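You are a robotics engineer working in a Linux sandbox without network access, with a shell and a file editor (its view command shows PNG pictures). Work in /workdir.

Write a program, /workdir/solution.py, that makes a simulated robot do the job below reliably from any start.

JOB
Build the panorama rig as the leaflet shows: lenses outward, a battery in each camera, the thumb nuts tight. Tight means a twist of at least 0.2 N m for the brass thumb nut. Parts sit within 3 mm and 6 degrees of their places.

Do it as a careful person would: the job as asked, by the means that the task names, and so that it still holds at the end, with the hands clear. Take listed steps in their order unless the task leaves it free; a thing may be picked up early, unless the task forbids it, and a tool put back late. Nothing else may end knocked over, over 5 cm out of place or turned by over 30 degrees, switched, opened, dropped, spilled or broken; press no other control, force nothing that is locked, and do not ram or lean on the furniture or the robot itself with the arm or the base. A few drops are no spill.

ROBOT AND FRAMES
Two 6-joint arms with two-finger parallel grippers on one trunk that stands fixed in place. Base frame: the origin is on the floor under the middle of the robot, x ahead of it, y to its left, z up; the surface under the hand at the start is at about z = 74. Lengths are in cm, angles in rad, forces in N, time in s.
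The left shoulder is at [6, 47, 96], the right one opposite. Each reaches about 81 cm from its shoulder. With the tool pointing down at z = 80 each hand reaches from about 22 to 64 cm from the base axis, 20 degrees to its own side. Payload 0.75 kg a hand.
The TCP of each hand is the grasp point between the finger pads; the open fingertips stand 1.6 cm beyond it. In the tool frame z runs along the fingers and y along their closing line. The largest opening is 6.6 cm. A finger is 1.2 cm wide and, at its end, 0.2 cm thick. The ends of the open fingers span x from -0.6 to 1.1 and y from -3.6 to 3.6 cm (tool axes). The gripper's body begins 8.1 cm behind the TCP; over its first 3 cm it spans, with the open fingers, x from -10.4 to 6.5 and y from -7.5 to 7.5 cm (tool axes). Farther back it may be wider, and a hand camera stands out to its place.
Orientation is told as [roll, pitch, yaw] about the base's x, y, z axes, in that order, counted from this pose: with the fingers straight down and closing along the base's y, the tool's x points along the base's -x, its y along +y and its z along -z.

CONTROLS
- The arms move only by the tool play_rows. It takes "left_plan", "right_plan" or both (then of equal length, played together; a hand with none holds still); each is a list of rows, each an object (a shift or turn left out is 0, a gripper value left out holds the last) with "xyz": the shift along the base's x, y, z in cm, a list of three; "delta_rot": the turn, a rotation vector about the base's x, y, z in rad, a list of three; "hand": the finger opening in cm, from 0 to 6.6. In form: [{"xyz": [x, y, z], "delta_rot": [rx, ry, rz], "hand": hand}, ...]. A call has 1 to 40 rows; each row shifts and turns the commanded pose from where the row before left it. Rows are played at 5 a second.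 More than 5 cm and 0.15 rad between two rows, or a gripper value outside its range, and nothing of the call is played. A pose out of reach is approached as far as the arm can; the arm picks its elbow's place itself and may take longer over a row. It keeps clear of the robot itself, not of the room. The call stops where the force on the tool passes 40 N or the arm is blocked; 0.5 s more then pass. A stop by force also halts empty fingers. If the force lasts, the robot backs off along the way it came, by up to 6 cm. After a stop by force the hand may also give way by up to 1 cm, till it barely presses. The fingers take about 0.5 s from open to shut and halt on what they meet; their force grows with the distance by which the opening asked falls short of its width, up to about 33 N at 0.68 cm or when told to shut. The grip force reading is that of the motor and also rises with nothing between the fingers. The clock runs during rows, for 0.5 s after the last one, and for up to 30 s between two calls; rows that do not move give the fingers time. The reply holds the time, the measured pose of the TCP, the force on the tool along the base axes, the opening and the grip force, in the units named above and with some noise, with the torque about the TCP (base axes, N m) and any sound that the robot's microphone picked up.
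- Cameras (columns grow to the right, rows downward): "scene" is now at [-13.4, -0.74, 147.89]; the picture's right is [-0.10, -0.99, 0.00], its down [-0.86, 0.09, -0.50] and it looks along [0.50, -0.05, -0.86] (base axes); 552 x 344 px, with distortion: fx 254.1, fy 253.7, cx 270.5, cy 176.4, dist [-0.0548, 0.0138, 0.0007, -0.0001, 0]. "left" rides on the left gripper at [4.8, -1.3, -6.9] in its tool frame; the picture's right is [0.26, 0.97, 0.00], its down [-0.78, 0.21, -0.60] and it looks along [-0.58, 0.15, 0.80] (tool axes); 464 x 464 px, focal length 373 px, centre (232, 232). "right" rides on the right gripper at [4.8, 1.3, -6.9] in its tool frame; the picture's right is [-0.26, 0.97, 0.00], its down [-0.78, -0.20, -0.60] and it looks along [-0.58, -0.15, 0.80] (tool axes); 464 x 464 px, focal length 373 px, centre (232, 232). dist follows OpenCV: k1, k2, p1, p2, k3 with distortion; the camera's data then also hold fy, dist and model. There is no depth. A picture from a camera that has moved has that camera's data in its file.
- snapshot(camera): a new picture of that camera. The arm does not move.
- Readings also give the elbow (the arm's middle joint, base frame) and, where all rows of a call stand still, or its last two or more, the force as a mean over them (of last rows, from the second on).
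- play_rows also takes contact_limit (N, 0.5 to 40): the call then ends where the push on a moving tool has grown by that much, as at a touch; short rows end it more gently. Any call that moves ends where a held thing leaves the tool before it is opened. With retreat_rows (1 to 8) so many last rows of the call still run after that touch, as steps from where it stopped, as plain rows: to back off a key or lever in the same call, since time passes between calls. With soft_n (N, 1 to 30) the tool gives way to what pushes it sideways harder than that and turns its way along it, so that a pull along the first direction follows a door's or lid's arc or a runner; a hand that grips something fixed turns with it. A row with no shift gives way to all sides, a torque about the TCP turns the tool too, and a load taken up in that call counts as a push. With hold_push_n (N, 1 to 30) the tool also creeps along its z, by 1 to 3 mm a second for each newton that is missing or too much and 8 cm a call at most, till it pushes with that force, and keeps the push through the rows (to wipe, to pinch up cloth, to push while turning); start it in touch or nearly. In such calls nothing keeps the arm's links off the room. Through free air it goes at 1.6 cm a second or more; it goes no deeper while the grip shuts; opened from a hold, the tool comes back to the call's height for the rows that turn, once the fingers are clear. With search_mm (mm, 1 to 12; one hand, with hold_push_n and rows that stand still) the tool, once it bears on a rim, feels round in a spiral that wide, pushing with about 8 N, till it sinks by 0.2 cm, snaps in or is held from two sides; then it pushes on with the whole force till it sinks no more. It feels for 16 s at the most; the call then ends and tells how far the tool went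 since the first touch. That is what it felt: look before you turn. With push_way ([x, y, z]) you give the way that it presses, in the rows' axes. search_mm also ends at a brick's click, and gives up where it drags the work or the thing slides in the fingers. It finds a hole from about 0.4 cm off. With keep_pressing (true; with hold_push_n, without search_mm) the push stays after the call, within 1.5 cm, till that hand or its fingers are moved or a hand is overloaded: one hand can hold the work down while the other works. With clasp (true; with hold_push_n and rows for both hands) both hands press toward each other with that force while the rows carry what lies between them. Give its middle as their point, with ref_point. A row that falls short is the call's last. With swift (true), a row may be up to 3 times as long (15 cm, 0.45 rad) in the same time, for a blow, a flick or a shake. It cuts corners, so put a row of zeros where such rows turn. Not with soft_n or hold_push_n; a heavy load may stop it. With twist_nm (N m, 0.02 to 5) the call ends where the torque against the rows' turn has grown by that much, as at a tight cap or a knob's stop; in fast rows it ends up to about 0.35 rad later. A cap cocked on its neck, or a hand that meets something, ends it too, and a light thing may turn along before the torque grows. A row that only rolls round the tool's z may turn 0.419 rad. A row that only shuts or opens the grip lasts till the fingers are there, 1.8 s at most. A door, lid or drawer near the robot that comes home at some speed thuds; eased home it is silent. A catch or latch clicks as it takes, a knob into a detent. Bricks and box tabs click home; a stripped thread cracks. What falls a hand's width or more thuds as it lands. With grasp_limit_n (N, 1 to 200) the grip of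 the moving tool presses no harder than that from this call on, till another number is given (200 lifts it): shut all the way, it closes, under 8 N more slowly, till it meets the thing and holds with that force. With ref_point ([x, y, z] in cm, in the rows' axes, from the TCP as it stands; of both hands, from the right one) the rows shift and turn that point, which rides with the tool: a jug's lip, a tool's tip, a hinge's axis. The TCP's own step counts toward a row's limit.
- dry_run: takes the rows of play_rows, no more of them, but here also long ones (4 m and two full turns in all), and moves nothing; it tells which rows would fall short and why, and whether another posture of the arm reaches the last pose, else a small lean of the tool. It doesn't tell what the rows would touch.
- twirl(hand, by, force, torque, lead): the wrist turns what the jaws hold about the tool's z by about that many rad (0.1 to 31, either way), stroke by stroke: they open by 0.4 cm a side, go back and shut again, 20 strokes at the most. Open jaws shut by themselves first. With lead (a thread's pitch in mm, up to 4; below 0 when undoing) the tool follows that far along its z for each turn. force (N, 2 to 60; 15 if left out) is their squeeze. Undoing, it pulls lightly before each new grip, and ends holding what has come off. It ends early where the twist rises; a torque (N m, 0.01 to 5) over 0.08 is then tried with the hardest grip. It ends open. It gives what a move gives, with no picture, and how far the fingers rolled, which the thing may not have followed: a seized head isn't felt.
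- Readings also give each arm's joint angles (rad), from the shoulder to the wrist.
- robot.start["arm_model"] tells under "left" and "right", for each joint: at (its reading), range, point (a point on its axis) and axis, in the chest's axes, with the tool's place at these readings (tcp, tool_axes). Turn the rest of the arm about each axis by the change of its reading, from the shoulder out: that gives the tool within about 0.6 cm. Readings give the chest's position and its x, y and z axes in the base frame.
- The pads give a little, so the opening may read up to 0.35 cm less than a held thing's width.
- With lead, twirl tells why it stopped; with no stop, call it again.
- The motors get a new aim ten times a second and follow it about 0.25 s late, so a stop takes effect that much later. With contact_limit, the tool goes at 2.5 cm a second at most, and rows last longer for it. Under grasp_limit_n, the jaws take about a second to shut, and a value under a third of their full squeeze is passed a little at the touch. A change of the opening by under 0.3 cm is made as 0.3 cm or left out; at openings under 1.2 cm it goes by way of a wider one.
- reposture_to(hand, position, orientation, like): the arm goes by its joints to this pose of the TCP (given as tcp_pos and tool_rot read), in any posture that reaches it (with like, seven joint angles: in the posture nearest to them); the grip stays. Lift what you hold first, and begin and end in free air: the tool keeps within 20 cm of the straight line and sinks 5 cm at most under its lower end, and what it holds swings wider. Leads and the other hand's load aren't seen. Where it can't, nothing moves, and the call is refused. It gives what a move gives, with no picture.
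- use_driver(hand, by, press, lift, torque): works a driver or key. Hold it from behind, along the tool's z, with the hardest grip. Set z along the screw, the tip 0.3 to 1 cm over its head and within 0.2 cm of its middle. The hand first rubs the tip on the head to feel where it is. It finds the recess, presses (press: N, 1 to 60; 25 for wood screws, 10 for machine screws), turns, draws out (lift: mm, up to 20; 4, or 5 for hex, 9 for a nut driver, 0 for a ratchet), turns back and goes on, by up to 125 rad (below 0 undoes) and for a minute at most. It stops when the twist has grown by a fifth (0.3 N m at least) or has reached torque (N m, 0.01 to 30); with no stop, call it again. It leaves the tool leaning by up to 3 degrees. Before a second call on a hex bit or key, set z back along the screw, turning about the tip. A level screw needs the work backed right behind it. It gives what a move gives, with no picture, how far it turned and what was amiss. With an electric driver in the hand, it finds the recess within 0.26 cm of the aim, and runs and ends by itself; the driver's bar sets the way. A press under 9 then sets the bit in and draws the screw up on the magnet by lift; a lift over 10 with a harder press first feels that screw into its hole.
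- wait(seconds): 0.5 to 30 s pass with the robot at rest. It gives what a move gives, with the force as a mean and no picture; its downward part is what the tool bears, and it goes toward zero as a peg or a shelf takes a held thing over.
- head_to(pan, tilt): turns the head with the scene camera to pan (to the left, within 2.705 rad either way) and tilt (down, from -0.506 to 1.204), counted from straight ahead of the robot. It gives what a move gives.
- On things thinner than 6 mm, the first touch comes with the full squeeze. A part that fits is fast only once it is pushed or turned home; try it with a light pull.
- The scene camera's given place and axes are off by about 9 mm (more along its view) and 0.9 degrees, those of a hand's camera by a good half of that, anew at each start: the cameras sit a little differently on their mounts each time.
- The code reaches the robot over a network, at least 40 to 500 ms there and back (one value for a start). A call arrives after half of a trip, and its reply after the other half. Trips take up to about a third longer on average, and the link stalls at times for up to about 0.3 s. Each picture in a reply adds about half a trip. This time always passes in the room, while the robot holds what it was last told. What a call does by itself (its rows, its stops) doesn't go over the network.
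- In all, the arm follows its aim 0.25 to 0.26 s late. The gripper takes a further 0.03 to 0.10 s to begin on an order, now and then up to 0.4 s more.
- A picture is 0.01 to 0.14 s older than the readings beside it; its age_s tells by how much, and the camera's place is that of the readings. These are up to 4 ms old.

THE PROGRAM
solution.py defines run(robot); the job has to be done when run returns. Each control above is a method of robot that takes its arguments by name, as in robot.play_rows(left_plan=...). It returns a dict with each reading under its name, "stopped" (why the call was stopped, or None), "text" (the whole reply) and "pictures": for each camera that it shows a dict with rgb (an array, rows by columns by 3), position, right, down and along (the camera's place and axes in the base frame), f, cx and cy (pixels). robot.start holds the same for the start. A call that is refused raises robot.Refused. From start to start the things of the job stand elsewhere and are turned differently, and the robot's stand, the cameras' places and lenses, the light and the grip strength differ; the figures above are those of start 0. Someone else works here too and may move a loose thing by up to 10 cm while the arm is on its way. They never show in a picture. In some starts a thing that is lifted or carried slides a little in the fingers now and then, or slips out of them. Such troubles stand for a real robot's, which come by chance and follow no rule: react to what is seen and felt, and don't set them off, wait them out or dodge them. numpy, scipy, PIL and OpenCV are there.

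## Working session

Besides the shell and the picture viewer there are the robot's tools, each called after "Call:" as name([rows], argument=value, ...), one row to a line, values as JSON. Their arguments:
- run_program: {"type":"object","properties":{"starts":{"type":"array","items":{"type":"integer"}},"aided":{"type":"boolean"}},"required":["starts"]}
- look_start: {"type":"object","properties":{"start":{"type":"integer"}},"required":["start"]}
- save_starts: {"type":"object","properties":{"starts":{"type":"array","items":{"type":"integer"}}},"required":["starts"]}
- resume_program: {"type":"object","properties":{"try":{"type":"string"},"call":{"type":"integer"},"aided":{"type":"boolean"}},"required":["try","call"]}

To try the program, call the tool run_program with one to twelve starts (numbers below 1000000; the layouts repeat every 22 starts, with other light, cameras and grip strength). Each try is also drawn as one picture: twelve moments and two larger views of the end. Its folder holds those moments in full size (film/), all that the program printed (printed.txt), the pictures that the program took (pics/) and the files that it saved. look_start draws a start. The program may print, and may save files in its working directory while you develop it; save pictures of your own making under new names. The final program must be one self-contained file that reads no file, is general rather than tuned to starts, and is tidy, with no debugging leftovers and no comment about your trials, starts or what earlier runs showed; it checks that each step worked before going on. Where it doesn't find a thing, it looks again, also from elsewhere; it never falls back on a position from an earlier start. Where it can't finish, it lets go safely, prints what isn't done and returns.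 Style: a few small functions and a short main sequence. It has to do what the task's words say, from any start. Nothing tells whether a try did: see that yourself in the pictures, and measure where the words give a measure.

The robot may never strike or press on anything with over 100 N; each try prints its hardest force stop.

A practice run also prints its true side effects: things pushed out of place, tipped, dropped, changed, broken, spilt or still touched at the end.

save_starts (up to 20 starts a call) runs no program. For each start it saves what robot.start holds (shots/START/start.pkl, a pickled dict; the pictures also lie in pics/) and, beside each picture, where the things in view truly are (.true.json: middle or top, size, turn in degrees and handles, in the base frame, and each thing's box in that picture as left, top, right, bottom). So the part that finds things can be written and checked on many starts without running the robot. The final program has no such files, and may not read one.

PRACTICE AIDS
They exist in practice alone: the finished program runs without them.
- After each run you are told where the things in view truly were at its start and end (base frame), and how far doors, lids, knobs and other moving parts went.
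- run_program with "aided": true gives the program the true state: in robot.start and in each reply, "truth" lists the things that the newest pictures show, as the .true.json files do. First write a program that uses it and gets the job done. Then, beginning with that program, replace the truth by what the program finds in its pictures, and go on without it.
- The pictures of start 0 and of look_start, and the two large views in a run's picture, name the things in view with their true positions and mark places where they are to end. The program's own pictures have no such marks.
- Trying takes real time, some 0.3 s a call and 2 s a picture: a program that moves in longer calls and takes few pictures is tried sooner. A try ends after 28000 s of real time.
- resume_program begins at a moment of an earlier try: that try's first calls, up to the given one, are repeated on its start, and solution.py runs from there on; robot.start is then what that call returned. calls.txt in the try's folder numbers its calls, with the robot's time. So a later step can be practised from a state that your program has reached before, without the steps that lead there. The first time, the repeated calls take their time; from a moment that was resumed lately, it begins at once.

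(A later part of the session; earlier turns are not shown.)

```bash
cd /workdir; ls; wc -l src/*; cat src/a_geom.py src/b_edges.py src/c_shapes.py
```

```text
dev
pics
runs
shots
solution.py
src
src_030
src_032
src_old
start0
view
  144 src/a_geom.py
   76 src/b_edges.py
  143 src/c_shapes.py
  221 src/d_arm.py
  192 src/e_vision.py
  182 src/f_world.py
  144 src/g_plan.py
  397 src/h_skills.py
  273 src/i_job.py
 1772 total
import itertools
from collections import namedtuple

import cv2
import numpy as np
from scipy.optimize import least_squares

X, Y, Z = np.eye(3)
PI = np.pi
TABLE, MAT_TOP, WALL_Y = 74.0, 74.8, -61.0
PLATFORM_X, PLATFORM_TOP = 19.0, 84.4  # the robot's own platform, with the clearance that the arms keep
CELL, CORNER, CELLS = 0.25, np.array([17.0, -74.0]), (280, 520)  # the grid of all maps of the table
GRID = np.indices(CELLS, np.float32)
PLACES = CORNER + CELL * np.moveaxis(GRID, 0, -1)


# ---------------------------------------------------------------- geometry (cm, rad; poses are 4 x 4)

def unit(v):
    return v / np.maximum(np.linalg.norm(v, axis=-1, keepdims=True), 1e-9)


def norm(v):
    return float(np.linalg.norm(v))


def cross(a, b):
    return a[..., [1, 2, 0]] * b[..., [2, 0, 1]] - a[..., [2, 0, 1]] * b[..., [1, 2, 0]]


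def shift(p):
    T = np.eye(4)
    T[:3, 3] = p
    return T


def turn(w):
    T = np.eye(4)
    T[:3, :3] = cv2.Rodrigues(np.array(w, float))[0]
    return T


def step_pose(x):
    """The pose for a shift x[:3] and a rotation vector x[3:]."""
    T = turn(x[3:6])
    T[:3, 3] = x[:3]
    return T


def rotvec(T):
    w = np.array([T[2, 1] - T[1, 2], T[0, 2] - T[2, 0], T[1, 0] - T[0, 1]]) / 2
    sine, cosine = norm(w), (np.trace(T[:3, :3]) - 1) / 2
    if sine < 1e-6 and cosine < 0:
        return cv2.Rodrigues(T[:3, :3].copy())[0].ravel()
    return unit(w) * np.arctan2(sine, cosine) if sine > 1e-6 else w


def pose_step(T):
    return np.r_[T[:3, 3], rotvec(T)]


def inv(T):
    U = np.eye(4)
    U[:3, :3] = T[:3, :3].T
    U[:3, 3] = -T[:3, 3] @ T[:3, :3]
    return U


def apply(T, points):
    return np.asarray(points, float) @ T[:3, :3].T + T[:3, 3]


def alike(A, B, cm, rad):
    return norm((A - B)[:3, 3]) < cm and norm(rotvec(inv(A) @ B)) < rad


def level(x, y, z, yaw=0.0):
    return step_pose([x, y, z, 0, 0, yaw])


def yaw_of(T):
    return np.arctan2(T[1, 0], T[0, 0])


def rot_only(T):
    return shift(-T[:3, 3]) @ T


def spun(T, yaw):
    return shift(T[:3, 3]) @ turn(Z * yaw) @ rot_only(T)


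def spins(count, whole=2 * PI):
    return [turn(Z * whole * k / count) for k in range(count)]


def slab(centre, half, yaw=0.0):
    """A box as a solid: six planes (n, d), with n.p + d < 0 inside."""
    normals = np.r_[np.eye(3), -np.eye(3)]
    return moved(level(*centre, yaw), np.c_[normals, -np.tile(half, 2)])


def moved(T, solids):
    return solids @ inv(T)


def hidden(eye, points, solids):
    """Which points have one of the solids between them and the eye."""
    if len(solids) == 0 or len(points) == 0:
        return np.zeros(len(points), bool)
    planes = solids.transpose(1, 0, 2)
    a = (planes[..., :3] @ eye + planes[..., 3])[..., None]
    b = planes[..., :3] @ points.T + planes[..., 3:]
    t = a / np.where(np.abs(a - b) < 1e-9, 1e-9, a - b)
    enter = np.where(a > 0, np.where(b > 0, 2, t), 0).max(0)
    leave = np.where(b > 0, np.where(a > 0, -1, t), 1).min(0)
    return (enter < leave).any(0)


def distance(points, solids):
    """How far the nearest of the points is outside the solids (below 0: inside)."""
    if len(solids) == 0 or len(points) == 0:
        return 99.0
    return float((solids[..., :3] @ points.T + solids[..., 3:]).max(1).min())


def inside(pose, low, high):
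    """The map of the cells that lie in a rectangle of the pose's frame."""
    local = (PLACES - pose[:2, 3]) @ pose[:2, :2]
    return ((local > low) & (local < high)).all(-1)


def away(point):
    """The map of the distances from a point."""
    return np.linalg.norm(PLACES - point[:2], axis=-1)


def cell_of(point):
    return tuple(np.clip((point[:2] - CORNER) / CELL + 0.5, 0, np.subtract(CELLS, 1)).astype(int))


def cheapest(costs):
    return np.unravel_index(costs.argmin(), costs.shape)


# ---------------------------------------------------------------- edge models
# An edge sample is a row: point, tangent, two normals, rounding radius, and whether its sign is known.
# Seen along a ray, its dark side is m = tangent x ray; it shows where m has no part against either normal.

def samples(*columns):
    count = len(columns[0])
    return np.hstack([np.broadcast_to(c, (count, 3)) for c in columns[:4]]
                     + [np.full((count, 1), float(c)) for c in columns[4:]])


def along(a, b, gap, least=1):
    a, b = np.array(a, float), np.array(b, float)
    count = max(least, round(norm(b - a) / gap))
    return a + (np.arange(count)[:, None] + 0.5) / count * (b - a)


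def outline(points, tangent, n1, n2, radius=0.0, signed=1):
    """Where two faces meet, seen against what lies behind."""
    return np.vstack([samples(points, s * tangent, n1, n2, radius, signed) for s in (1, -1)])


def mark(points, face, dark, signed=1):
    """A border drawn on a face, with the dark side towards `dark`. It doesn't show at a grazing angle."""
    return samples(points, cross(dark, face), dark + 0.28 * face, dark - 0.28 * face, 0, signed)


def box_edges(centre, half, radius=0.0, gap=0.5, signed=1):
    rows, core = [], np.array(half) - radius
    for k, s1, s2 in itertools.product(range(3), (1, -1), (1, -1)):
        t, n1, n2 = np.roll(np.eye(3), -k, 0) * [[1], [s1], [s2]]
        middle = centre + (n1 + n2) * core
        rows.append(outline(along(middle - t * core, middle + t * core, gap, 6), t, n1, n2, radius, signed))
    return np.vstack(rows)


def patch(centre, face, half, bright=1, gap=0.5):
    """A rectangle on a face; `half` is 0 along the face's normal."""
    rows, (u, v) = [], np.eye(3)[np.abs(face) < 0.5]
    for out, t in ((u, v), (-u, v), (v, u), (-v, u)):
        middle = centre + out * half
        rows.append(mark(along(middle - t * half, middle + t * half, gap), face, bright * out))
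    return np.vstack(rows)


def spokes(count, axis=Z):
    angles = (np.arange(count)[:, None] + 0.5) * 2 * PI / count
    return np.cos(angles) * np.roll(axis, 1) + np.sin(angles) * np.roll(axis, 2)


def disc(centre, face, radius, count, bright=1):
    out = spokes(count, np.abs(face))
    return mark(centre + radius * out, face, bright * out)


def rod(a, b, radius, gap=0.6, signed=1):
    return outline(along(a, b, gap), unit(np.subtract(b, a)), 0, 0, radius, signed)


def drum(centre, radius, half, count, fillet=0.0, signed=1, bore=False):
    """The outline of an upright cylinder, or of a hole."""
    out, s = spokes(count), -1 if bore else 1
    return np.vstack([outline(centre + (radius - fillet) * out + up * (half - fillet), cross(Z, out), s * out, up,
                              fillet, signed) for up in (Z, -Z)])


def placed(T, edges):
    edges = edges.copy()
    edges[:, :12] = (edges[:, :12].reshape(-1, 3) @ T[:3, :3].T).reshape(-1, 12)
    edges[:, :3] += T[:3, 3]
    return edges


def around(count, edges):
    return np.vstack([placed(turn(Z * 2 * PI * k / count), edges) for k in range(count)])


# ---------------------------------------------------------------- the things of the job

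POCKET_RADIUS, POST_RADIUS = 5.955, 7.8
FLOOR_OF_BASE, WALL_TOP, POST_TOP = 0.875, 2.05, 10.3
POCKETS = [turn(Z * k * PI / 3) @ shift(X * POCKET_RADIUS) for k in range(6)]
POSTS = [turn(Z * (1 + 4 * k) * PI / 6) @ shift(X * POST_RADIUS) for k in range(3)]
UPRIGHT, FLAT, SIDEWAYS, INVERTED = np.eye(4), turn(Y * PI / 2), turn(X * PI / 2), turn(X * PI)
HALF_TURNS = [np.eye(4)] + [turn(axis * PI) for axis in (X, Y, Z)]


def skin(boxes, gap):
    """Points all over the faces of boxes, each given as centre, half sizes and perhaps a yaw."""
    parts = []
    for centre, half, *yaw in boxes:
        grid = np.array([*itertools.product(*(np.linspace(-h, h, int(np.ceil(2 * h / gap)) + 1) for h in half))])
        parts.append(apply(level(*centre, *yaw), grid[(np.abs(grid) > np.array(half) - 1e-6).any(1)]))
    return np.vstack(parts)


class Shape:
    """A kind of thing: the colour mix in which it is bright, its edges, and the boxes that it fills.

    The `cores` hide its own edges; what lies beyond an edge is no brighter than `ground`.
    """

    def __init__(self, name, colour, edges, boxes, cores=(), gap=0.7, ground=np.inf):
        self.name, self.colour, self.edges, self.ground = name, colour, np.vstack(edges), ground
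        self.solids = np.array([slab(*box) for box in boxes])
        self.cores = np.array([slab(*box) for box in cores]).reshape(-1, 6, 4)
        self.corners, points = np.array([skin([box], 99) for box in boxes]), skin(boxes, gap)
        self.points = points[np.unique((points * 2 / gap).round(), axis=0, return_index=True)[1]]
        self.size = np.linalg.norm(points, axis=1).max()


def round_boxes(z, radius, half, count=4):
    a = PI / count / 2
    return [((0, 0, z), (radius * np.cos(a), radius * np.sin(a), half), 2 * a * k) for k in range(count)]


def ring_boxes(count, centre, half, start=0.0):
    yaws = start + np.arange(count) * 2 * PI / count
    return [(apply(turn(Z * yaw), centre), half, yaw) for yaw in yaws]


def base_shape():
    walls = [((4.495, 0), (0.128, 1.872)), ((7.417, 0), (0.13, 1.872)),
             ((6.205, 2.512), (1.025, 0.13)), ((6.205, -2.512), (1.025, 0.13))]
    tops = np.vstack([patch(np.r_[c, WALL_TOP], Z, np.r_[h, 0], gap=0.6) for c, h in walls])
    edges = [around(6, tops), disc(Z * FLOOR_OF_BASE, Z, 9.1, 90)]
    edges += [placed(post, rod(Z * 1.2, Z * 9.8, 0.28, 0.8, signed=0)) for post in POSTS]
    posts = ring_boxes(3, (POST_RADIUS, 0, POST_TOP / 2), (0.27, 0.27, POST_TOP / 2), PI / 6)
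    boxes = round_boxes(FLOOR_OF_BASE / 2, 9.1, FLOOR_OF_BASE / 2, 6) + posts
    for c, h in walls:
        boxes += ring_boxes(6, (*c, 1.45), (*h, WALL_TOP - 1.45))
    return Shape('base', GREY, edges, boxes)


def camera_shape():
    """x is the way the lens looks, z the way the slot opens."""
    body, block, lens = (1.25, 2.3, 3.3), (0.3, 1.32, 1.32), np.array([1.545, 0.4, 1.55])
    edges = [box_edges(0 * Z, body, 0.38), box_edges(lens, block, 0.235, 0.4),
             patch(Z * 3.3, Z, np.array([0.607, 1.66, 0]), gap=0.3),
             disc(lens + X * 0.355, X, 1.16, 14, -1), disc(lens + X * 0.355, X, 0.93, 14)]
    return Shape('camera', (0, -0.5, -0.5), edges, [(0 * Z, body), (lens, block)],
                 [(0 * Z, (1.12, 2.17, 3.17)), (lens - X * 0.15, (0.35, 1.22, 1.22))])


def battery_shape():
    body = (0.55, 1.6, 1.7)
    labels = [patch(face * 0.55 - Z * 0.44, face, np.array([0, 1.35, 1.0]), -1, 0.4) for face in (X, -X)]
    edges = [box_edges(0 * Z, body, 0.14, 0.25), *labels]
    return Shape('battery', (-1, 1.5, -0.5), edges, [(0 * Z, body)], gap=0.6, ground=0.2)


def tube_shape():
    edges = [rod(Z * -3.6, Z * 3.6, 0.7, 0.3, signed=0), drum(0 * Z, 0.7, 3.75, 20, 0.05, signed=0)[40:],
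             disc(Z * 3.75, Z, 0.68, 16), disc(Z * 3.63, Z, 0.355, 12, -1)]
    return Shape('tube', GREY, edges, round_boxes(0, 0.7, 3.75), gap=0.5)


def plate_shape():
    top = Z * 0.48
    ring = np.vstack([disc(top, Z, 6.67, 96), drum(top / 2, 6.67, 0.24, 96)[192:],
                      disc(top, Z, 5.4, 84, -1), drum(top / 2, 5.4, 0.24, 84, bore=True)[168:]])
    knob = [rod(Z * 0.6, Z * 2.5, 1.4, 0.3), drum(Z * 1.43, 1.4, 1.43, 36, 0.35)[:72]]
    ring = ring[np.cos(3 * np.arctan2(ring[:, 1], ring[:, 0])) < 0.87]
    eye = disc(top + X * POST_RADIUS, Z, 1.09, 24)
    arm = [eye[eye[:, 6] > -0.6], disc(top + X * POST_RADIUS, Z, 0.42, 12, -1)]
    for out in (Y, -Y):
        side = along(X * 1.7 + 0.6 * out, X * 5.2 + 0.6 * out, 0.3)
        arm += [mark(side + top, Z, out), outline(side, X, out, -Z)]
    boxes = (ring_boxes(12, (6.0, 0, 0.24), (0.6, 1.7, 0.24)) + ring_boxes(3, (3.5, 0, 0.24), (3.5, 0.6, 0.24))
             + ring_boxes(3, (POST_RADIUS, 0, 0.24), (1, 1, 0.24)) + round_boxes(1.43, 1.4, 1.43))
    return Shape('plate', (0, -1, 1), [ring, *knob, around(3, np.vstack(arm))], boxes, round_boxes(1.7, 1.3, 1.2, 2))


def nut_shape():
    """The origin is the middle of the knurled head; the collar is below it."""
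    edges = [drum(0 * Z, 1.3, 0.49, 28, 0.05), rod(Z * -0.4, Z * 0.4, 1.3, 0.2), drum(Z * -0.75, 0.93, 0.25, 20)[40:],
             disc(Z * 0.5, Z, 0.335, 14, -1), disc(-Z, -Z, 0.4, 14, -1)]
    return Shape('nut', (0, 1, -1), edges, round_boxes(0, 1.3, 0.5) + round_boxes(-0.75, 0.93, 0.25),
                 round_boxes(0, 1.24, 0.43), gap=0.5)


def holder_shape(name, half, height, slots=0, pegs=()):
    edges = [patch(Z * height, Z, np.r_[half, 0], gap=0.6)]
    edges += [patch(Z * height + Y * 3 * (k - (slots - 1) / 2), Z, np.array([1.74, 0.68, 0]), -1) for k in range(slots)]
    return Shape(name, GREY, edges, [(Z * height / 2, (*half, height / 2))] + [((0, y, 2), (0.2, 0.2, 2)) for y in pegs])


GREY, MAT_HALF, PEGS = (1 / 3,) * 3, np.array([16.5, 40]), (-5, 0, 5)
BASE, CAMERA, BATTERY = base_shape(), camera_shape(), battery_shape()
TUBE, PLATE, NUT = tube_shape(), plate_shape(), nut_shape()
TRAY, STAND = holder_shape('tray', (2.5, 9.3), 1.6, 6), holder_shape('stand', (1.8, 7.5), 1.0, pegs=PEGS)
RIG = Shape('rig', GREY, [BASE.edges], round_boxes(5.5, 9.2, 5.5), gap=9)
MAT = Shape('mat', (1, 0, -1), [patch(0 * Z, Z, np.r_[MAT_HALF, 0], gap=1.5)], [(-Z * 0.4, (*MAT_HALF, 0.4))], gap=40)
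LEAFLET = Shape('leaflet', (1, 0, -1), [mark(along(Y * -21, Y * 21, 0.5), Z, -X)],
                [((2 * k + 0.8, 0, 1.65 * (k + 1)), (1.1, 21.5, 1.65 * (k + 1))) for k in range(9)], gap=40)


class Thing:
    """Something on the table; once it is fitted, it has a host that it sits in."""

    def __init__(self, shape, pose, host=None):
        self.shape, self.pose, self.host = shape, pose, host
        self.failed_grips, self.times_parked, self.strokes, self.tight = [], 0, 0, False

    @property
    def at(self):
        return self.pose[:3, 3]

    def points(self):
        return apply(self.pose, self.shape.points)

    def gap_to(self, other):
        return distance(np.vstack([self.at, self.points()]), moved(other.pose, other.shape.solids))

    def has_room(self, others):
        """Whether it lies in none of the others; a battery may stick in a fitted camera."""
        return all(self.gap_to(other) > -0.4 or (self.shape is BATTERY and other.shape is CAMERA and other.host)
                   for other in others)
```

```bash
cd /workdir; cat src/d_arm.py src/e_vision.py
```

```text
# ---------------------------------------------------------------- the arms

UPPER_ARM, FOREARM, HAND, BEND = 30.594, 30.0, 19.98, 0.1974
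DOWN = turn(Y * PI)
SHOULDERS = {'left': np.array([6, 47.0, 96]), 'right': np.array([6, -47.0, 96])}
MOUNTS = {'left': step_pose([4.78, -1.27, -6.95, -0.5443, -0.4183, 1.263]),
          'right': step_pose([4.78, 1.27, -6.95, -0.448, -0.583, 1.7595])}
ERROR_SPREAD = np.array([0.4] * 3 + [0.008] * 3 + [0.02, 0.015, 0.015, 0.04, 0.04, 0.04] + [0.3] * 3 + [0.006] * 3)
FRICTION = np.array([0.003, 0.012, 0.008, 0.0025, 0.003, 0.005])
LOWEST, HIGHEST = np.array([-1.9, -1.5, 0.55, -2.2, 0.22, -2.92]), np.array([1.9, 1.19, 2.6, 2.2, 2.08, 2.92])
WIDE = 6.6


def forward(q):
    """The tool's pose, from the shoulder, for waist, shoulder, elbow, forearm roll, wrist pitch and spin."""
    return (turn(Z * q[0]) @ turn(Y * (q[1] + BEND)) @ shift(Z * UPPER_ARM) @ turn(Y * (q[2] - BEND))
            @ shift(Z * FOREARM) @ turn(Z * q[3]) @ turn(Y * q[4]) @ turn(Z * q[5]) @ shift(Z * HAND))


def backward(T):
    """The joints for tool poses (one or many) counted from the shoulder."""
    x, y, z = np.moveaxis(T[..., :3, 3] - HAND * T[..., :3, 2], -1, 0)
    waist = np.arctan2(y, x)
    elbow = np.arccos(np.clip((x * x + y * y + z * z - UPPER_ARM ** 2 - FOREARM ** 2) / (2 * UPPER_ARM * FOREARM), -1, 1))
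    rise = np.arctan2(np.hypot(x, y), z) - np.arctan2(FOREARM * np.sin(elbow), UPPER_ARM + FOREARM * np.cos(elbow))
    c, s, cp, sp = np.cos(waist), np.sin(waist), np.cos(rise + elbow), np.sin(rise + elbow)
    forearm = np.stack([c * cp, s * cp, -sp, -s, c, 0 * c, c * sp, s * sp, cp], -1).reshape(*np.shape(c), 3, 3)
    M = forearm @ T[..., :3, :3]
    return np.stack([waist, rise - BEND, elbow + BEND, np.arctan2(M[..., 1, 2], M[..., 0, 2]),
                     np.arccos(np.clip(M[..., 2, 2], -1, 1)), np.arctan2(M[..., 2, 1], -M[..., 2, 0])], -1)


def sag(q):
    """How far the joints' aims must lie from their readings to bear the arm's weight."""
    return np.array([0, -0.0004 * norm(forward(q)[:2, 3]), -0.0105, 0, 0, 0])


def fingers(opening):
    """The two tapering fingers as solids in the tool's frame."""
    one = np.array([[0, 0, 1, -1.6], [0, 0, -1, -7.3], [0, -1, -0.14, 0.224 + opening / 2],
                    [0, 1, 0.4, -0.8 - opening / 2], [-1, 0, 0.41, -0.826], [1, 0, 0.2, -1.17]])
    one /= np.linalg.norm(one[:, :3], axis=1, keepdims=True)
    return np.array([one, one * [1, -1, 1, 1]])


def hand_points(opening):
    """Points all over the hand, in the tool's frame."""
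    return np.vstack([HAND_BODY, FINGER + Y * opening / 2, FINGER * [1, -1, 1] - Y * opening / 2])


HAND_BODY = np.vstack([skin([((0, 0, -9.15), (2.7, 7.9, 2.2)), ((-6.7, 0, -10.3), (4, 2.8, 2.5)),
                             ((5.1, 0, -8.5), (1.8, 2.3, 2))], 1.1), skin([((0, 0, -17), (3.5, 4, 6))], 2.5)])
FINGER = np.array([(x, y, 1.55 - back) for back in np.r_[0:3:0.4, 3:9:0.8]
                   for x in np.linspace(-0.15 - 0.41 * min(back, 6), 0.85 + 0.22 * min(back, 6), 3 + int(back > 1) * 2)
                   for y in np.linspace(0.1 * back, 0.2 + 0.42 * back, 2 + int(back > 2))])


class Arm:
    """One arm. Its true pose is the read one with 18 errors: of its foot, its joints and its camera's mount."""

    def __init__(self, robot, side):
        self.robot, self.side, self.shoulder = robot, side, SHOULDERS[side]
        self.load, self.hold, self.width = None, None, 0.0
        self.correct(np.zeros(18))
        self.read(robot.start)
        self.lose_aim()

    def correct(self, errors):
        self.errors, self.root = errors, shift(self.shoulder) @ step_pose(errors[:6])
        self.mount = step_pose(errors[12:]) @ MOUNTS[self.side]

    def read(self, reply):
        roll, pitch, yaw = reply[self.side + '_tool_rot']
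        place = np.array(reply[self.side + '_tcp_pos']) - self.shoulder
        self.q = backward(shift(place) @ turn(Z * yaw) @ turn(Y * pitch) @ turn(X * roll) @ DOWN)
        self.opening, self.reply = reply[self.side + '_opening'], reply
        if self.load:
            self.load.pose = self.tool @ self.hold

    def lose_aim(self):
        """After a call that moved the aim by itself, it is known only roughly."""
        self.aim, self.leads, self.adrift = self.q + sag(self.q), np.array([-FRICTION, FRICTION]), True

    def fix_aim(self):
        """Sets the aim outright, in free air."""
        self.lose_aim()
        T = shift(self.shoulder) @ forward(self.aim) @ DOWN
        angles = np.arctan2(T[2, 1], T[2, 2]), -np.arcsin(T[2, 0]), yaw_of(T)
        try:
            self.read(self.robot.reposture_to(hand=self.side, position=T[:3, 3].tolist(), orientation=list(angles),
                                              like=list(self.reply[self.side + '_joint angles'])))
            self.adrift = False
        except self.robot.Refused:
            pass

    def tool_at(self, q):
        return self.root @ forward(q + self.errors[6:12])

    def joints_for(self, T):
        return backward(inv(self.root) @ T) - self.errors[6:12]

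    def reaches(self, T, slack=0.0):
        q = self.joints_for(T)
        return ((q > LOWEST + slack) & (q < HIGHEST - slack)).all(-1)

    @property
    def tool(self):
        return self.tool_at(self.q)

    def play(self, aims, opening=None, rest=1, **options):
        """Takes the joints' aims through the given ones, one a row."""
        poses = [forward(q) for q in [self.aim, *aims]]
        rows = [{'xyz': (b - a)[:3, 3].tolist(), 'delta_rot': rotvec(b @ inv(a)).tolist()}
                for a, b in zip(poses, poses[1:])] + [{} for _ in range(rest)]
        if opening is not None:
            rows[0]['hand'] = float(np.clip(opening, 0, WIDE))
        for k in range(0, len(rows), 40):
            self.read(self.robot.play_rows(**{self.side + '_plan': rows[k:k + 40]}, **options))
            if self.reply['stopped'] or 'out of reach' in self.reply['text']:
                log('STOP',self.side,self.reply['stopped'],[l for l in self.reply['text'].splitlines() if 'out of reach' in l],self.reply[self.side+'_ft_force'],self.tool[:3,3]) #DEV
                self.lose_aim()
                return False
        self.aim = np.array([self.aim, *aims][-1])
        return True

    def follow(self, path, pace=3.0, learn=True, **options):
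        """Moves through joint readings. Each joint is aimed beyond its goal by what its friction and sag take."""
        q, lead, ways, aims = self.q, self.aim - self.q - sag(self.q), np.zeros(6), [self.aim]
        for goal in np.clip(path, LOWEST - 0.08, HIGHEST + 0.035):
            going = np.abs(goal - q) > 3e-4
            ways = np.where(going, np.sign(goal - q), ways)
            lead = np.where(going, self.leads[(ways > 0) * 1, range(6)], lead)
            q = np.where(going, goal, q)
            aim = q + lead + sag(q)
            gap = pose_step(inv(forward(aims[-1])) @ forward(aim))
            count = max(1, np.abs(aim - aims[-1])[1:].sum() / 0.4, norm(gap[:3]) / pace, norm(gap[3:]) / 0.11)
            aims += list(np.linspace(aims[-1], aim, int(np.ceil(count)) + 1)[1:])
        start, last = self.q, aims[-1] - aims[-2]
        easing = [aims[-1] - part * last for part in (0.45, 0.15)] if np.abs(last).max() > 0.03 else []
        if not self.play(aims[1:-1] + easing + aims[-1:], **options):
            return False
        if learn:
            self.learn_leads(ways, self.q - start)
        return True

    def learn_leads(self, ways, travel):
        far, leads = np.abs(travel).max() > 0.06, self.aim - self.q - sag(self.q)
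        if np.abs(leads).max() > 0.055:
            log('ADRIFT',self.side,leads*100) #DEV
            self.lose_aim()
            return
        for joint in np.flatnonzero(ways):
            way, k = ways[joint], int(ways[joint] > 0)
            surprise = leads[joint] - self.leads[k, joint]
            if not far and way * travel[joint] < 3e-4:
                surprise += way * 7e-4
            self.leads[k, joint] += surprise
            self.leads[1 - k, joint] += surprise * far

    def line(self, goal, pace=2.0, start=None, **options):
        start = self.tool if start is None else start
        gap = pose_step(inv(start) @ goal)
        count = int(np.ceil(max(norm(gap[:3]) / pace, norm(gap[3:]) / 0.09, 1)))
        path = [self.joints_for(start @ step_pose(gap * k / count)) for k in range(1, count + 1)]
        if not self.reaches(goal, -0.08): log('UNREACHABLE',self.side,path[-1]) #DEV
        return self.reaches(goal, -0.08) and self.follow(path, **options)

    def sink(self, depth, spin=0.0, **options):
        """Shifts the aim straight down and spins the wrist, so that the joints keep their leads."""
        count = int(max(abs(depth) / 0.7, abs(spin) / 0.39)) + 1
        aims = [self.aim + self.joints_for(shift(-Z * depth * part) @ self.tool) - self.q + np.eye(6)[5] * spin * part
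                for part in np.arange(1, count + 1) / count]
        return self.play(aims, **options)

    def relax(self, **options):
        """Takes the strain off the joints, so that none of them creeps on."""
        return self.play([self.q + sag(self.q) + self.leads.mean(0)], **options)

    def raised(self, T, height):
        """The joints for a pose straight above T, drawn in as far as the arm's length asks."""
        wrist = apply(T, -Z * HAND) + Z * height - self.root[:3, 3]
        return self.joints_for(shift(Z * height - unit(wrist) * max(norm(wrist) - 59.5, 0)) @ T)

    def rise(self, height):
        return self.follow([self.raised(self.tool, h) for h in np.arange(height, 0, -1.5)[::-1]], 1.5)

    def settle(self, goal, point=0 * Z, within=0.1, tries=7):
        """Brings a point that rides on the tool to where it is with the tool at `goal`."""
        for attempt in range(tries + 1):
            error = apply(goal, point) - apply(self.tool, point)
            aligned = norm(rotvec(inv(self.tool) @ goal)) < 0.006 + 0.08 * within
            if (aligned and norm(error * [1, 1, 0.5]) < within) or attempt == tries:
                return norm(error * [1, 1, 0.5]) < 2 * within
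            q = self.joints_for(goal)
            if aligned:
                effect = [apply(self.tool_at(self.q + 1e-4 * d), point) - apply(self.tool, point) for d in np.eye(6)[:3]]
                q = self.q + np.r_[np.linalg.solve(np.transpose(effect), error * 1e-4), 0, 0, 0]
            if not self.follow([q]):
                return False

    def twist(self):
        return self.reply[self.side + '_torque'][2]

    def jaws(self, opening, **options):
        return self.play([], opening, rest=2, **options)

    def snap(self):
        return View(self, self.robot.snapshot(camera=self.side)['pictures'][self.side])

    def viewpoint(self, target, span, spin, lean, sway, lowest):
        """A tool pose from which the camera sees `target` between the fingers; it leans out as far as it must."""
        sight = unit(self.mount[:3, 2] - 0.14 * self.mount[:3, 1])
        heading = shift(target) @ turn(Z * np.arctan2(*(target - self.shoulder)[1::-1]))
        for more in np.arange(0, 1.0, 0.08):
            T = heading @ turn(-Y * (lean + more)) @ turn(X * sway) @ turn(Z * spin) @ DOWN @ shift(-self.mount[:3, 3])
            T = T @ shift(-sight * max(span, (T[2, 3] - lowest) / min(T[2, :3] @ sight, -0.01)))
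            if self.reaches(T, 0.05):
                return T
        return None


# ---------------------------------------------------------------- seeing

class View:
    """A picture of a hand camera, with the arm's readings."""

    def __init__(self, arm, picture):
        self.arm, self.q, self.opening = arm, arm.q, arm.opening
        self.rgb, self.f = picture['rgb'], picture['f']
        self.centre = np.array([picture['cx'], picture['cy']]) - 0.5
        self.light = np.percentile(self.rgb[:300:4, ::4].reshape(-1, 3).mean(1), 70)
        self.colour, self.mixed = None, None
        self.locate()

    def locate(self):
        self.tool = self.arm.tool_at(self.q)
        self.pose = self.tool @ self.arm.mount
        self.eye, self.fingers = self.pose[:3, 3], moved(self.tool, fingers(self.opening))

    def channel(self, colour):
        if colour != self.colour:
            self.colour = colour
            self.mixed = cv2.GaussianBlur(self.rgb @ np.float32(np.divide(colour, self.light)), (0, 0), 0.7)
        return self.mixed

    def project(self, points):
        local = apply(inv(self.pose), points)
        return local[..., :2] / np.maximum(local[..., 2:], 0.1) * self.f + self.centre, local[..., 2]

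    def holds(self, pixels, border=4):
        return ((pixels > border) & (pixels < np.array(self.rgb.shape[1::-1]) - 1 - border)).all(-1)


def sample(image, pixels):
    flat = pixels.reshape(-1, pixels.shape[-2], 2).astype(np.float32)
    return cv2.remap(image, flat, None, cv2.INTER_LINEAR, borderMode=cv2.BORDER_REPLICATE).reshape(pixels.shape[:-1])


def screens(view, at, size, others):
    """The solids that may stand between the camera and a thing."""
    solids, way = [view.fingers - [0, 0, 0, 0.08]], at - view.eye
    for other in others:
        part = np.clip((other.at - view.eye) @ way / (way @ way), 0, 1)
        if norm(view.eye + part * way - other.at) < other.shape.size + size:
            solids.append(moved(other.pose, other.shape.solids))
    return np.vstack(solids)


def showing(view, shape, pose, solids):
    """The edge samples that should show: places, dark sides, pixels, depths and whether their sign is known."""
    eye, edges = apply(inv(pose), view.eye), shape.edges
    side = cross(edges[:, 3:6], unit(edges[:, :3] - eye))
    keep = ((side * edges[:, 6:9]).sum(1) >= 0) & ((side * edges[:, 9:12]).sum(1) >= 0)
    keep &= np.linalg.norm(side, axis=1) > 0.05 + np.arange(len(edges)) * 0.309 % 0.5  # foreshortened edges get fewer
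    edges, side = edges[keep], unit(side[keep])
    points = edges[:, :3] + side * edges[:, 12:13]
    pixels, depth = view.project(apply(pose, points))
    keep = view.holds(pixels) & (depth > 1)
    keep[keep] = ~hidden(eye, points[keep], np.vstack([shape.cores, solids @ pose]))
    return points[keep], side[keep], pixels[keep], depth[keep], edges[keep, 13] > 0


def nearest_step(image, pixels, normals, signed, reach):
    """How far along each normal the picture turns dark, and by how much."""
    steps = np.arange(-reach - 1, reach + 1.01, 0.5)
    line = pixels[:, None] + steps[:, None] * normals[:, None]
    beside = (normals[:, ::-1] * [1, -1])[:, None]
    profile = sample(image, np.array([line - beside, line, line + beside])).mean(0)
    slope = profile[:, :-2] - profile[:, 2:]
    slope = np.where(signed[:, None], slope, np.abs(slope))
    before, here, after = slope[:, :-2], slope[:, 1:-1], slope[:, 2:]
    merit = np.sqrt(np.maximum(here, 0)) * ((here >= before) & (here > after)) * np.exp(-(steps[2:-2] / reach) ** 2)
    best = np.arange(len(pixels)), merit.argmax(1)
    fine = 0.25 * (before - after)[best] / np.minimum((before - 2 * here + after)[best], -1e-6)
    return steps[2:-2][best[1]] + np.clip(fine, -0.25, 0.25), here[best] * (merit[best] > 0)


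def measure(view, shape, pose, solids, reach):
    """For each edge sample: how its pixel moves with the pose, how far off it is, and how clear."""
    points, side, pixels, depth, signed = showing(view, shape, pose, solids)
    if len(points) == 0:
        return np.zeros((0, 8))
    normals = (side @ (inv(view.pose) @ pose)[:3, :3].T)[:, :2]
    image = view.channel(shape.colour)
    offset, contrast = nearest_step(image, pixels, unit(normals), signed, reach)
    contrast *= sample(image, pixels + (offset[:, None] + 2) * unit(normals)) < shape.ground
    gain = side * (view.f / depth / np.linalg.norm(normals, axis=1))[:, None]
    return np.c_[gain, cross(points, gain), offset, np.clip((contrast - 0.008) / 0.03, 0, 1)]


class Fit:
    """A shape's pose fitted to the edges in some views.

    `spread` says how far the guess may be off along and about the `axes` (cm, rad); `support` is the share of the
    edges that were found.
    """

    def __init__(self, shape, guess, views, others=(), reaches=(8, 5, 3, 2), spread=(1.0, 0.3), axes=UPRIGHT):
        self.shape, self.pose = shape, guess
        views = [v for v in views if v.holds(v.project(guess[:3, 3])[0], -shape.size * 15)]
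        solids = [screens(v, guess[:3, 3], shape.size, others) for v in views]
        prior = np.kron(np.eye(2), (inv(axes) @ guess)[:3, :3]) / np.repeat(spread, 6 // len(spread))[:, None]
        prior = 2 * prior.T @ prior
        for reach in reaches:
            rows = np.vstack([np.zeros((0, 8))] + [measure(v, shape, self.pose, s, reach) for v, s in zip(views, solids)])
            J, offset, clear = rows[:, :6], rows[:, 6], rows[:, 7]
            drift, x = pose_step(inv(guess) @ self.pose), np.zeros(6)
            for _ in range(4):
                weighted = J.T * (clear / (1 + ((offset - J @ x) / (0.3 * reach)) ** 2))
                x = np.linalg.solve(weighted @ J + prior, weighted @ offset - prior @ drift)
            self.pose = self.pose @ step_pose(x)
        self.information, self.count = weighted @ J, len(rows)
        self.hits = (clear * np.exp(-0.5 * ((offset - J @ x) / 1.2) ** 2)).sum()
        self.support = self.hits / (self.count + 5)
        self.merit = self.hits - 0.45 * self.count


def nudge(views, shape, guess, others=(), reach=24, yaws=(0,)):
    """The guess, turned and slid at its height to where its edges meet the most contrast."""
    at = guess[:3, 3]
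    steps = slice(-reach, reach + 1, 2 + reach // 50)
    moves = np.mgrid[steps, steps, :1].reshape(3, -1).T * norm(views[0].eye - at) / views[0].f
    poses, scores = [spun(guess, yaw) for yaw in yaws], np.zeros((len(yaws), len(moves)))
    for view in views:
        image = cv2.GaussianBlur(view.channel(shape.colour), (0, 0), 1.2)
        solids, slides = screens(view, at, shape.size, others), view.project(at + moves)[0] - view.project(at)[0]
        for pose, score in zip(poses, scores):
            _, side, pixels, _, signed = showing(view, shape, pose, solids)
            if len(pixels):
                few = slice(None, None, 1 + len(pixels) // 200)
                normals, spots = unit((side[few] @ (inv(view.pose) @ pose)[:3, :3].T)[:, :2]), pixels[few] + slides[:, None]
                fall = sample(image, spots - normals) - sample(image, spots + normals)
                score += np.tanh(np.where(signed[few], fall, np.abs(fall) / 2) / 0.04).sum(1) / (len(normals) + 10)
    yaw, move = cheapest(-scores)
    return shift(moves[move]) @ poses[yaw] if scores.max() > 0 else guess


def blot(image, pixels):
    """1 within the hull of the pixels."""
    return cv2.fillConvexPoly(np.zeros_like(image), cv2.convexHull(np.int32(pixels * 8)), 1, shift=3)


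def open_part(view):
    """1 where the fingers leave the picture free."""
    free = np.ones(view.rgb.shape[:2], np.float32)
    corners = np.array([*itertools.product((-0.5, 1.3), (-0.3, 0.6), [1.9]), *itertools.product((-2, 2.5), (-0.3, 2.8), [-3])])
    for s in (1, -1):
        free *= 1 - blot(free, view.project(apply(view.tool, (corners + Y * view.opening / 2) * [1, s, 1]))[0])
    return free


def mosaic(views, z, layers):
    """The mean over the views of layers(the picture as seen from above at height z)."""
    total, count = 0, 0.3
    cells = np.array([[0, CELL, CORNER[0]], [CELL, 0, CORNER[1]], [0, 0, z], [0, 0, 1]])
    for view in views:
        lens = np.array([[view.f, 0, view.centre[0]], [0, view.f, view.centre[1]], [0, 0, 1]])
        warp = np.float32(lens @ (inv(view.pose) @ cells)[:3])

        def flat(image):
            return cv2.warpPerspective(image, warp, CELLS[::-1], flags=cv2.INTER_LINEAR | cv2.WARP_INVERSE_MAP)

        depth = warp[2, 0] * GRID[1] + (warp[2, 1] * GRID[0] + warp[2, 2])
        weight = cv2.erode(flat(open_part(view)), np.ones((3, 3))) * np.clip((60 - depth) / 25, 0, 1) * (depth > 5)
        total, count = total + layers(view, flat) * weight, count + weight
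    return total / count


def hunt(views, shape, rest, z, top, yaws, count, where=1.0):
    """The likeliest poses of a shape that rests with its origin at height z, from its edges `top` above that."""
    def slopes(view, flat):
        image = flat(cv2.blur(view.channel(shape.colour), (3, 3)))
        both = np.array([cv2.Sobel(image, cv2.CV_32F, *d) for d in ((0, 1), (1, 0))]) / 8
        return both / (np.hypot(*both) + 0.04)

    edges = placed(rest, shape.edges)
    side = cross(edges[:, 3:6], -Z)
    keep = (((side * edges[:, 6:9]).sum(1) >= -1e-6) & ((side * edges[:, 9:12]).sum(1) >= -1e-6)
            & (np.abs(edges[:, 5]) < 0.1) & (np.abs(edges[:, 2] - top) < 0.45))
    points, side = (edges[:, :3] + side * edges[:, 12:13])[keep], side[keep]
    maps = [cv2.GaussianBlur(s, (0, 0), 0.8) for s in mosaic(views, z + top, slopes)]
    radius, scores = int(np.linalg.norm(points[:, :2], axis=1).max() / CELL) + 2, []
    for yaw in yaws:
        R, kernels = turn(Z * yaw), np.zeros((2, 2 * radius + 1, 2 * radius + 1), np.float32)
        cells = tuple((apply(R, points)[:, :2] / CELL).round().astype(int).T + radius)
        for axis in range(2):
            np.add.at(kernels[axis], cells, -apply(R, side)[:, axis] / len(points))
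        scores.append(sum(cv2.filter2D(m, -1, k, borderType=cv2.BORDER_CONSTANT) for m, k in zip(maps, kernels)))
    best, which = np.max(scores, 0) * where, np.argmax(scores, 0)
    peaks = np.argwhere(best == cv2.dilate(best, np.ones((9, 9))))
    peaks = peaks[np.argsort(-best[tuple(peaks.T)])[:count]]
    return [(best[i, j], level(*PLACES[i, j], z, yaws[which[i, j]]) @ rest) for i, j in peaks if best[i, j] > 0.01]
```

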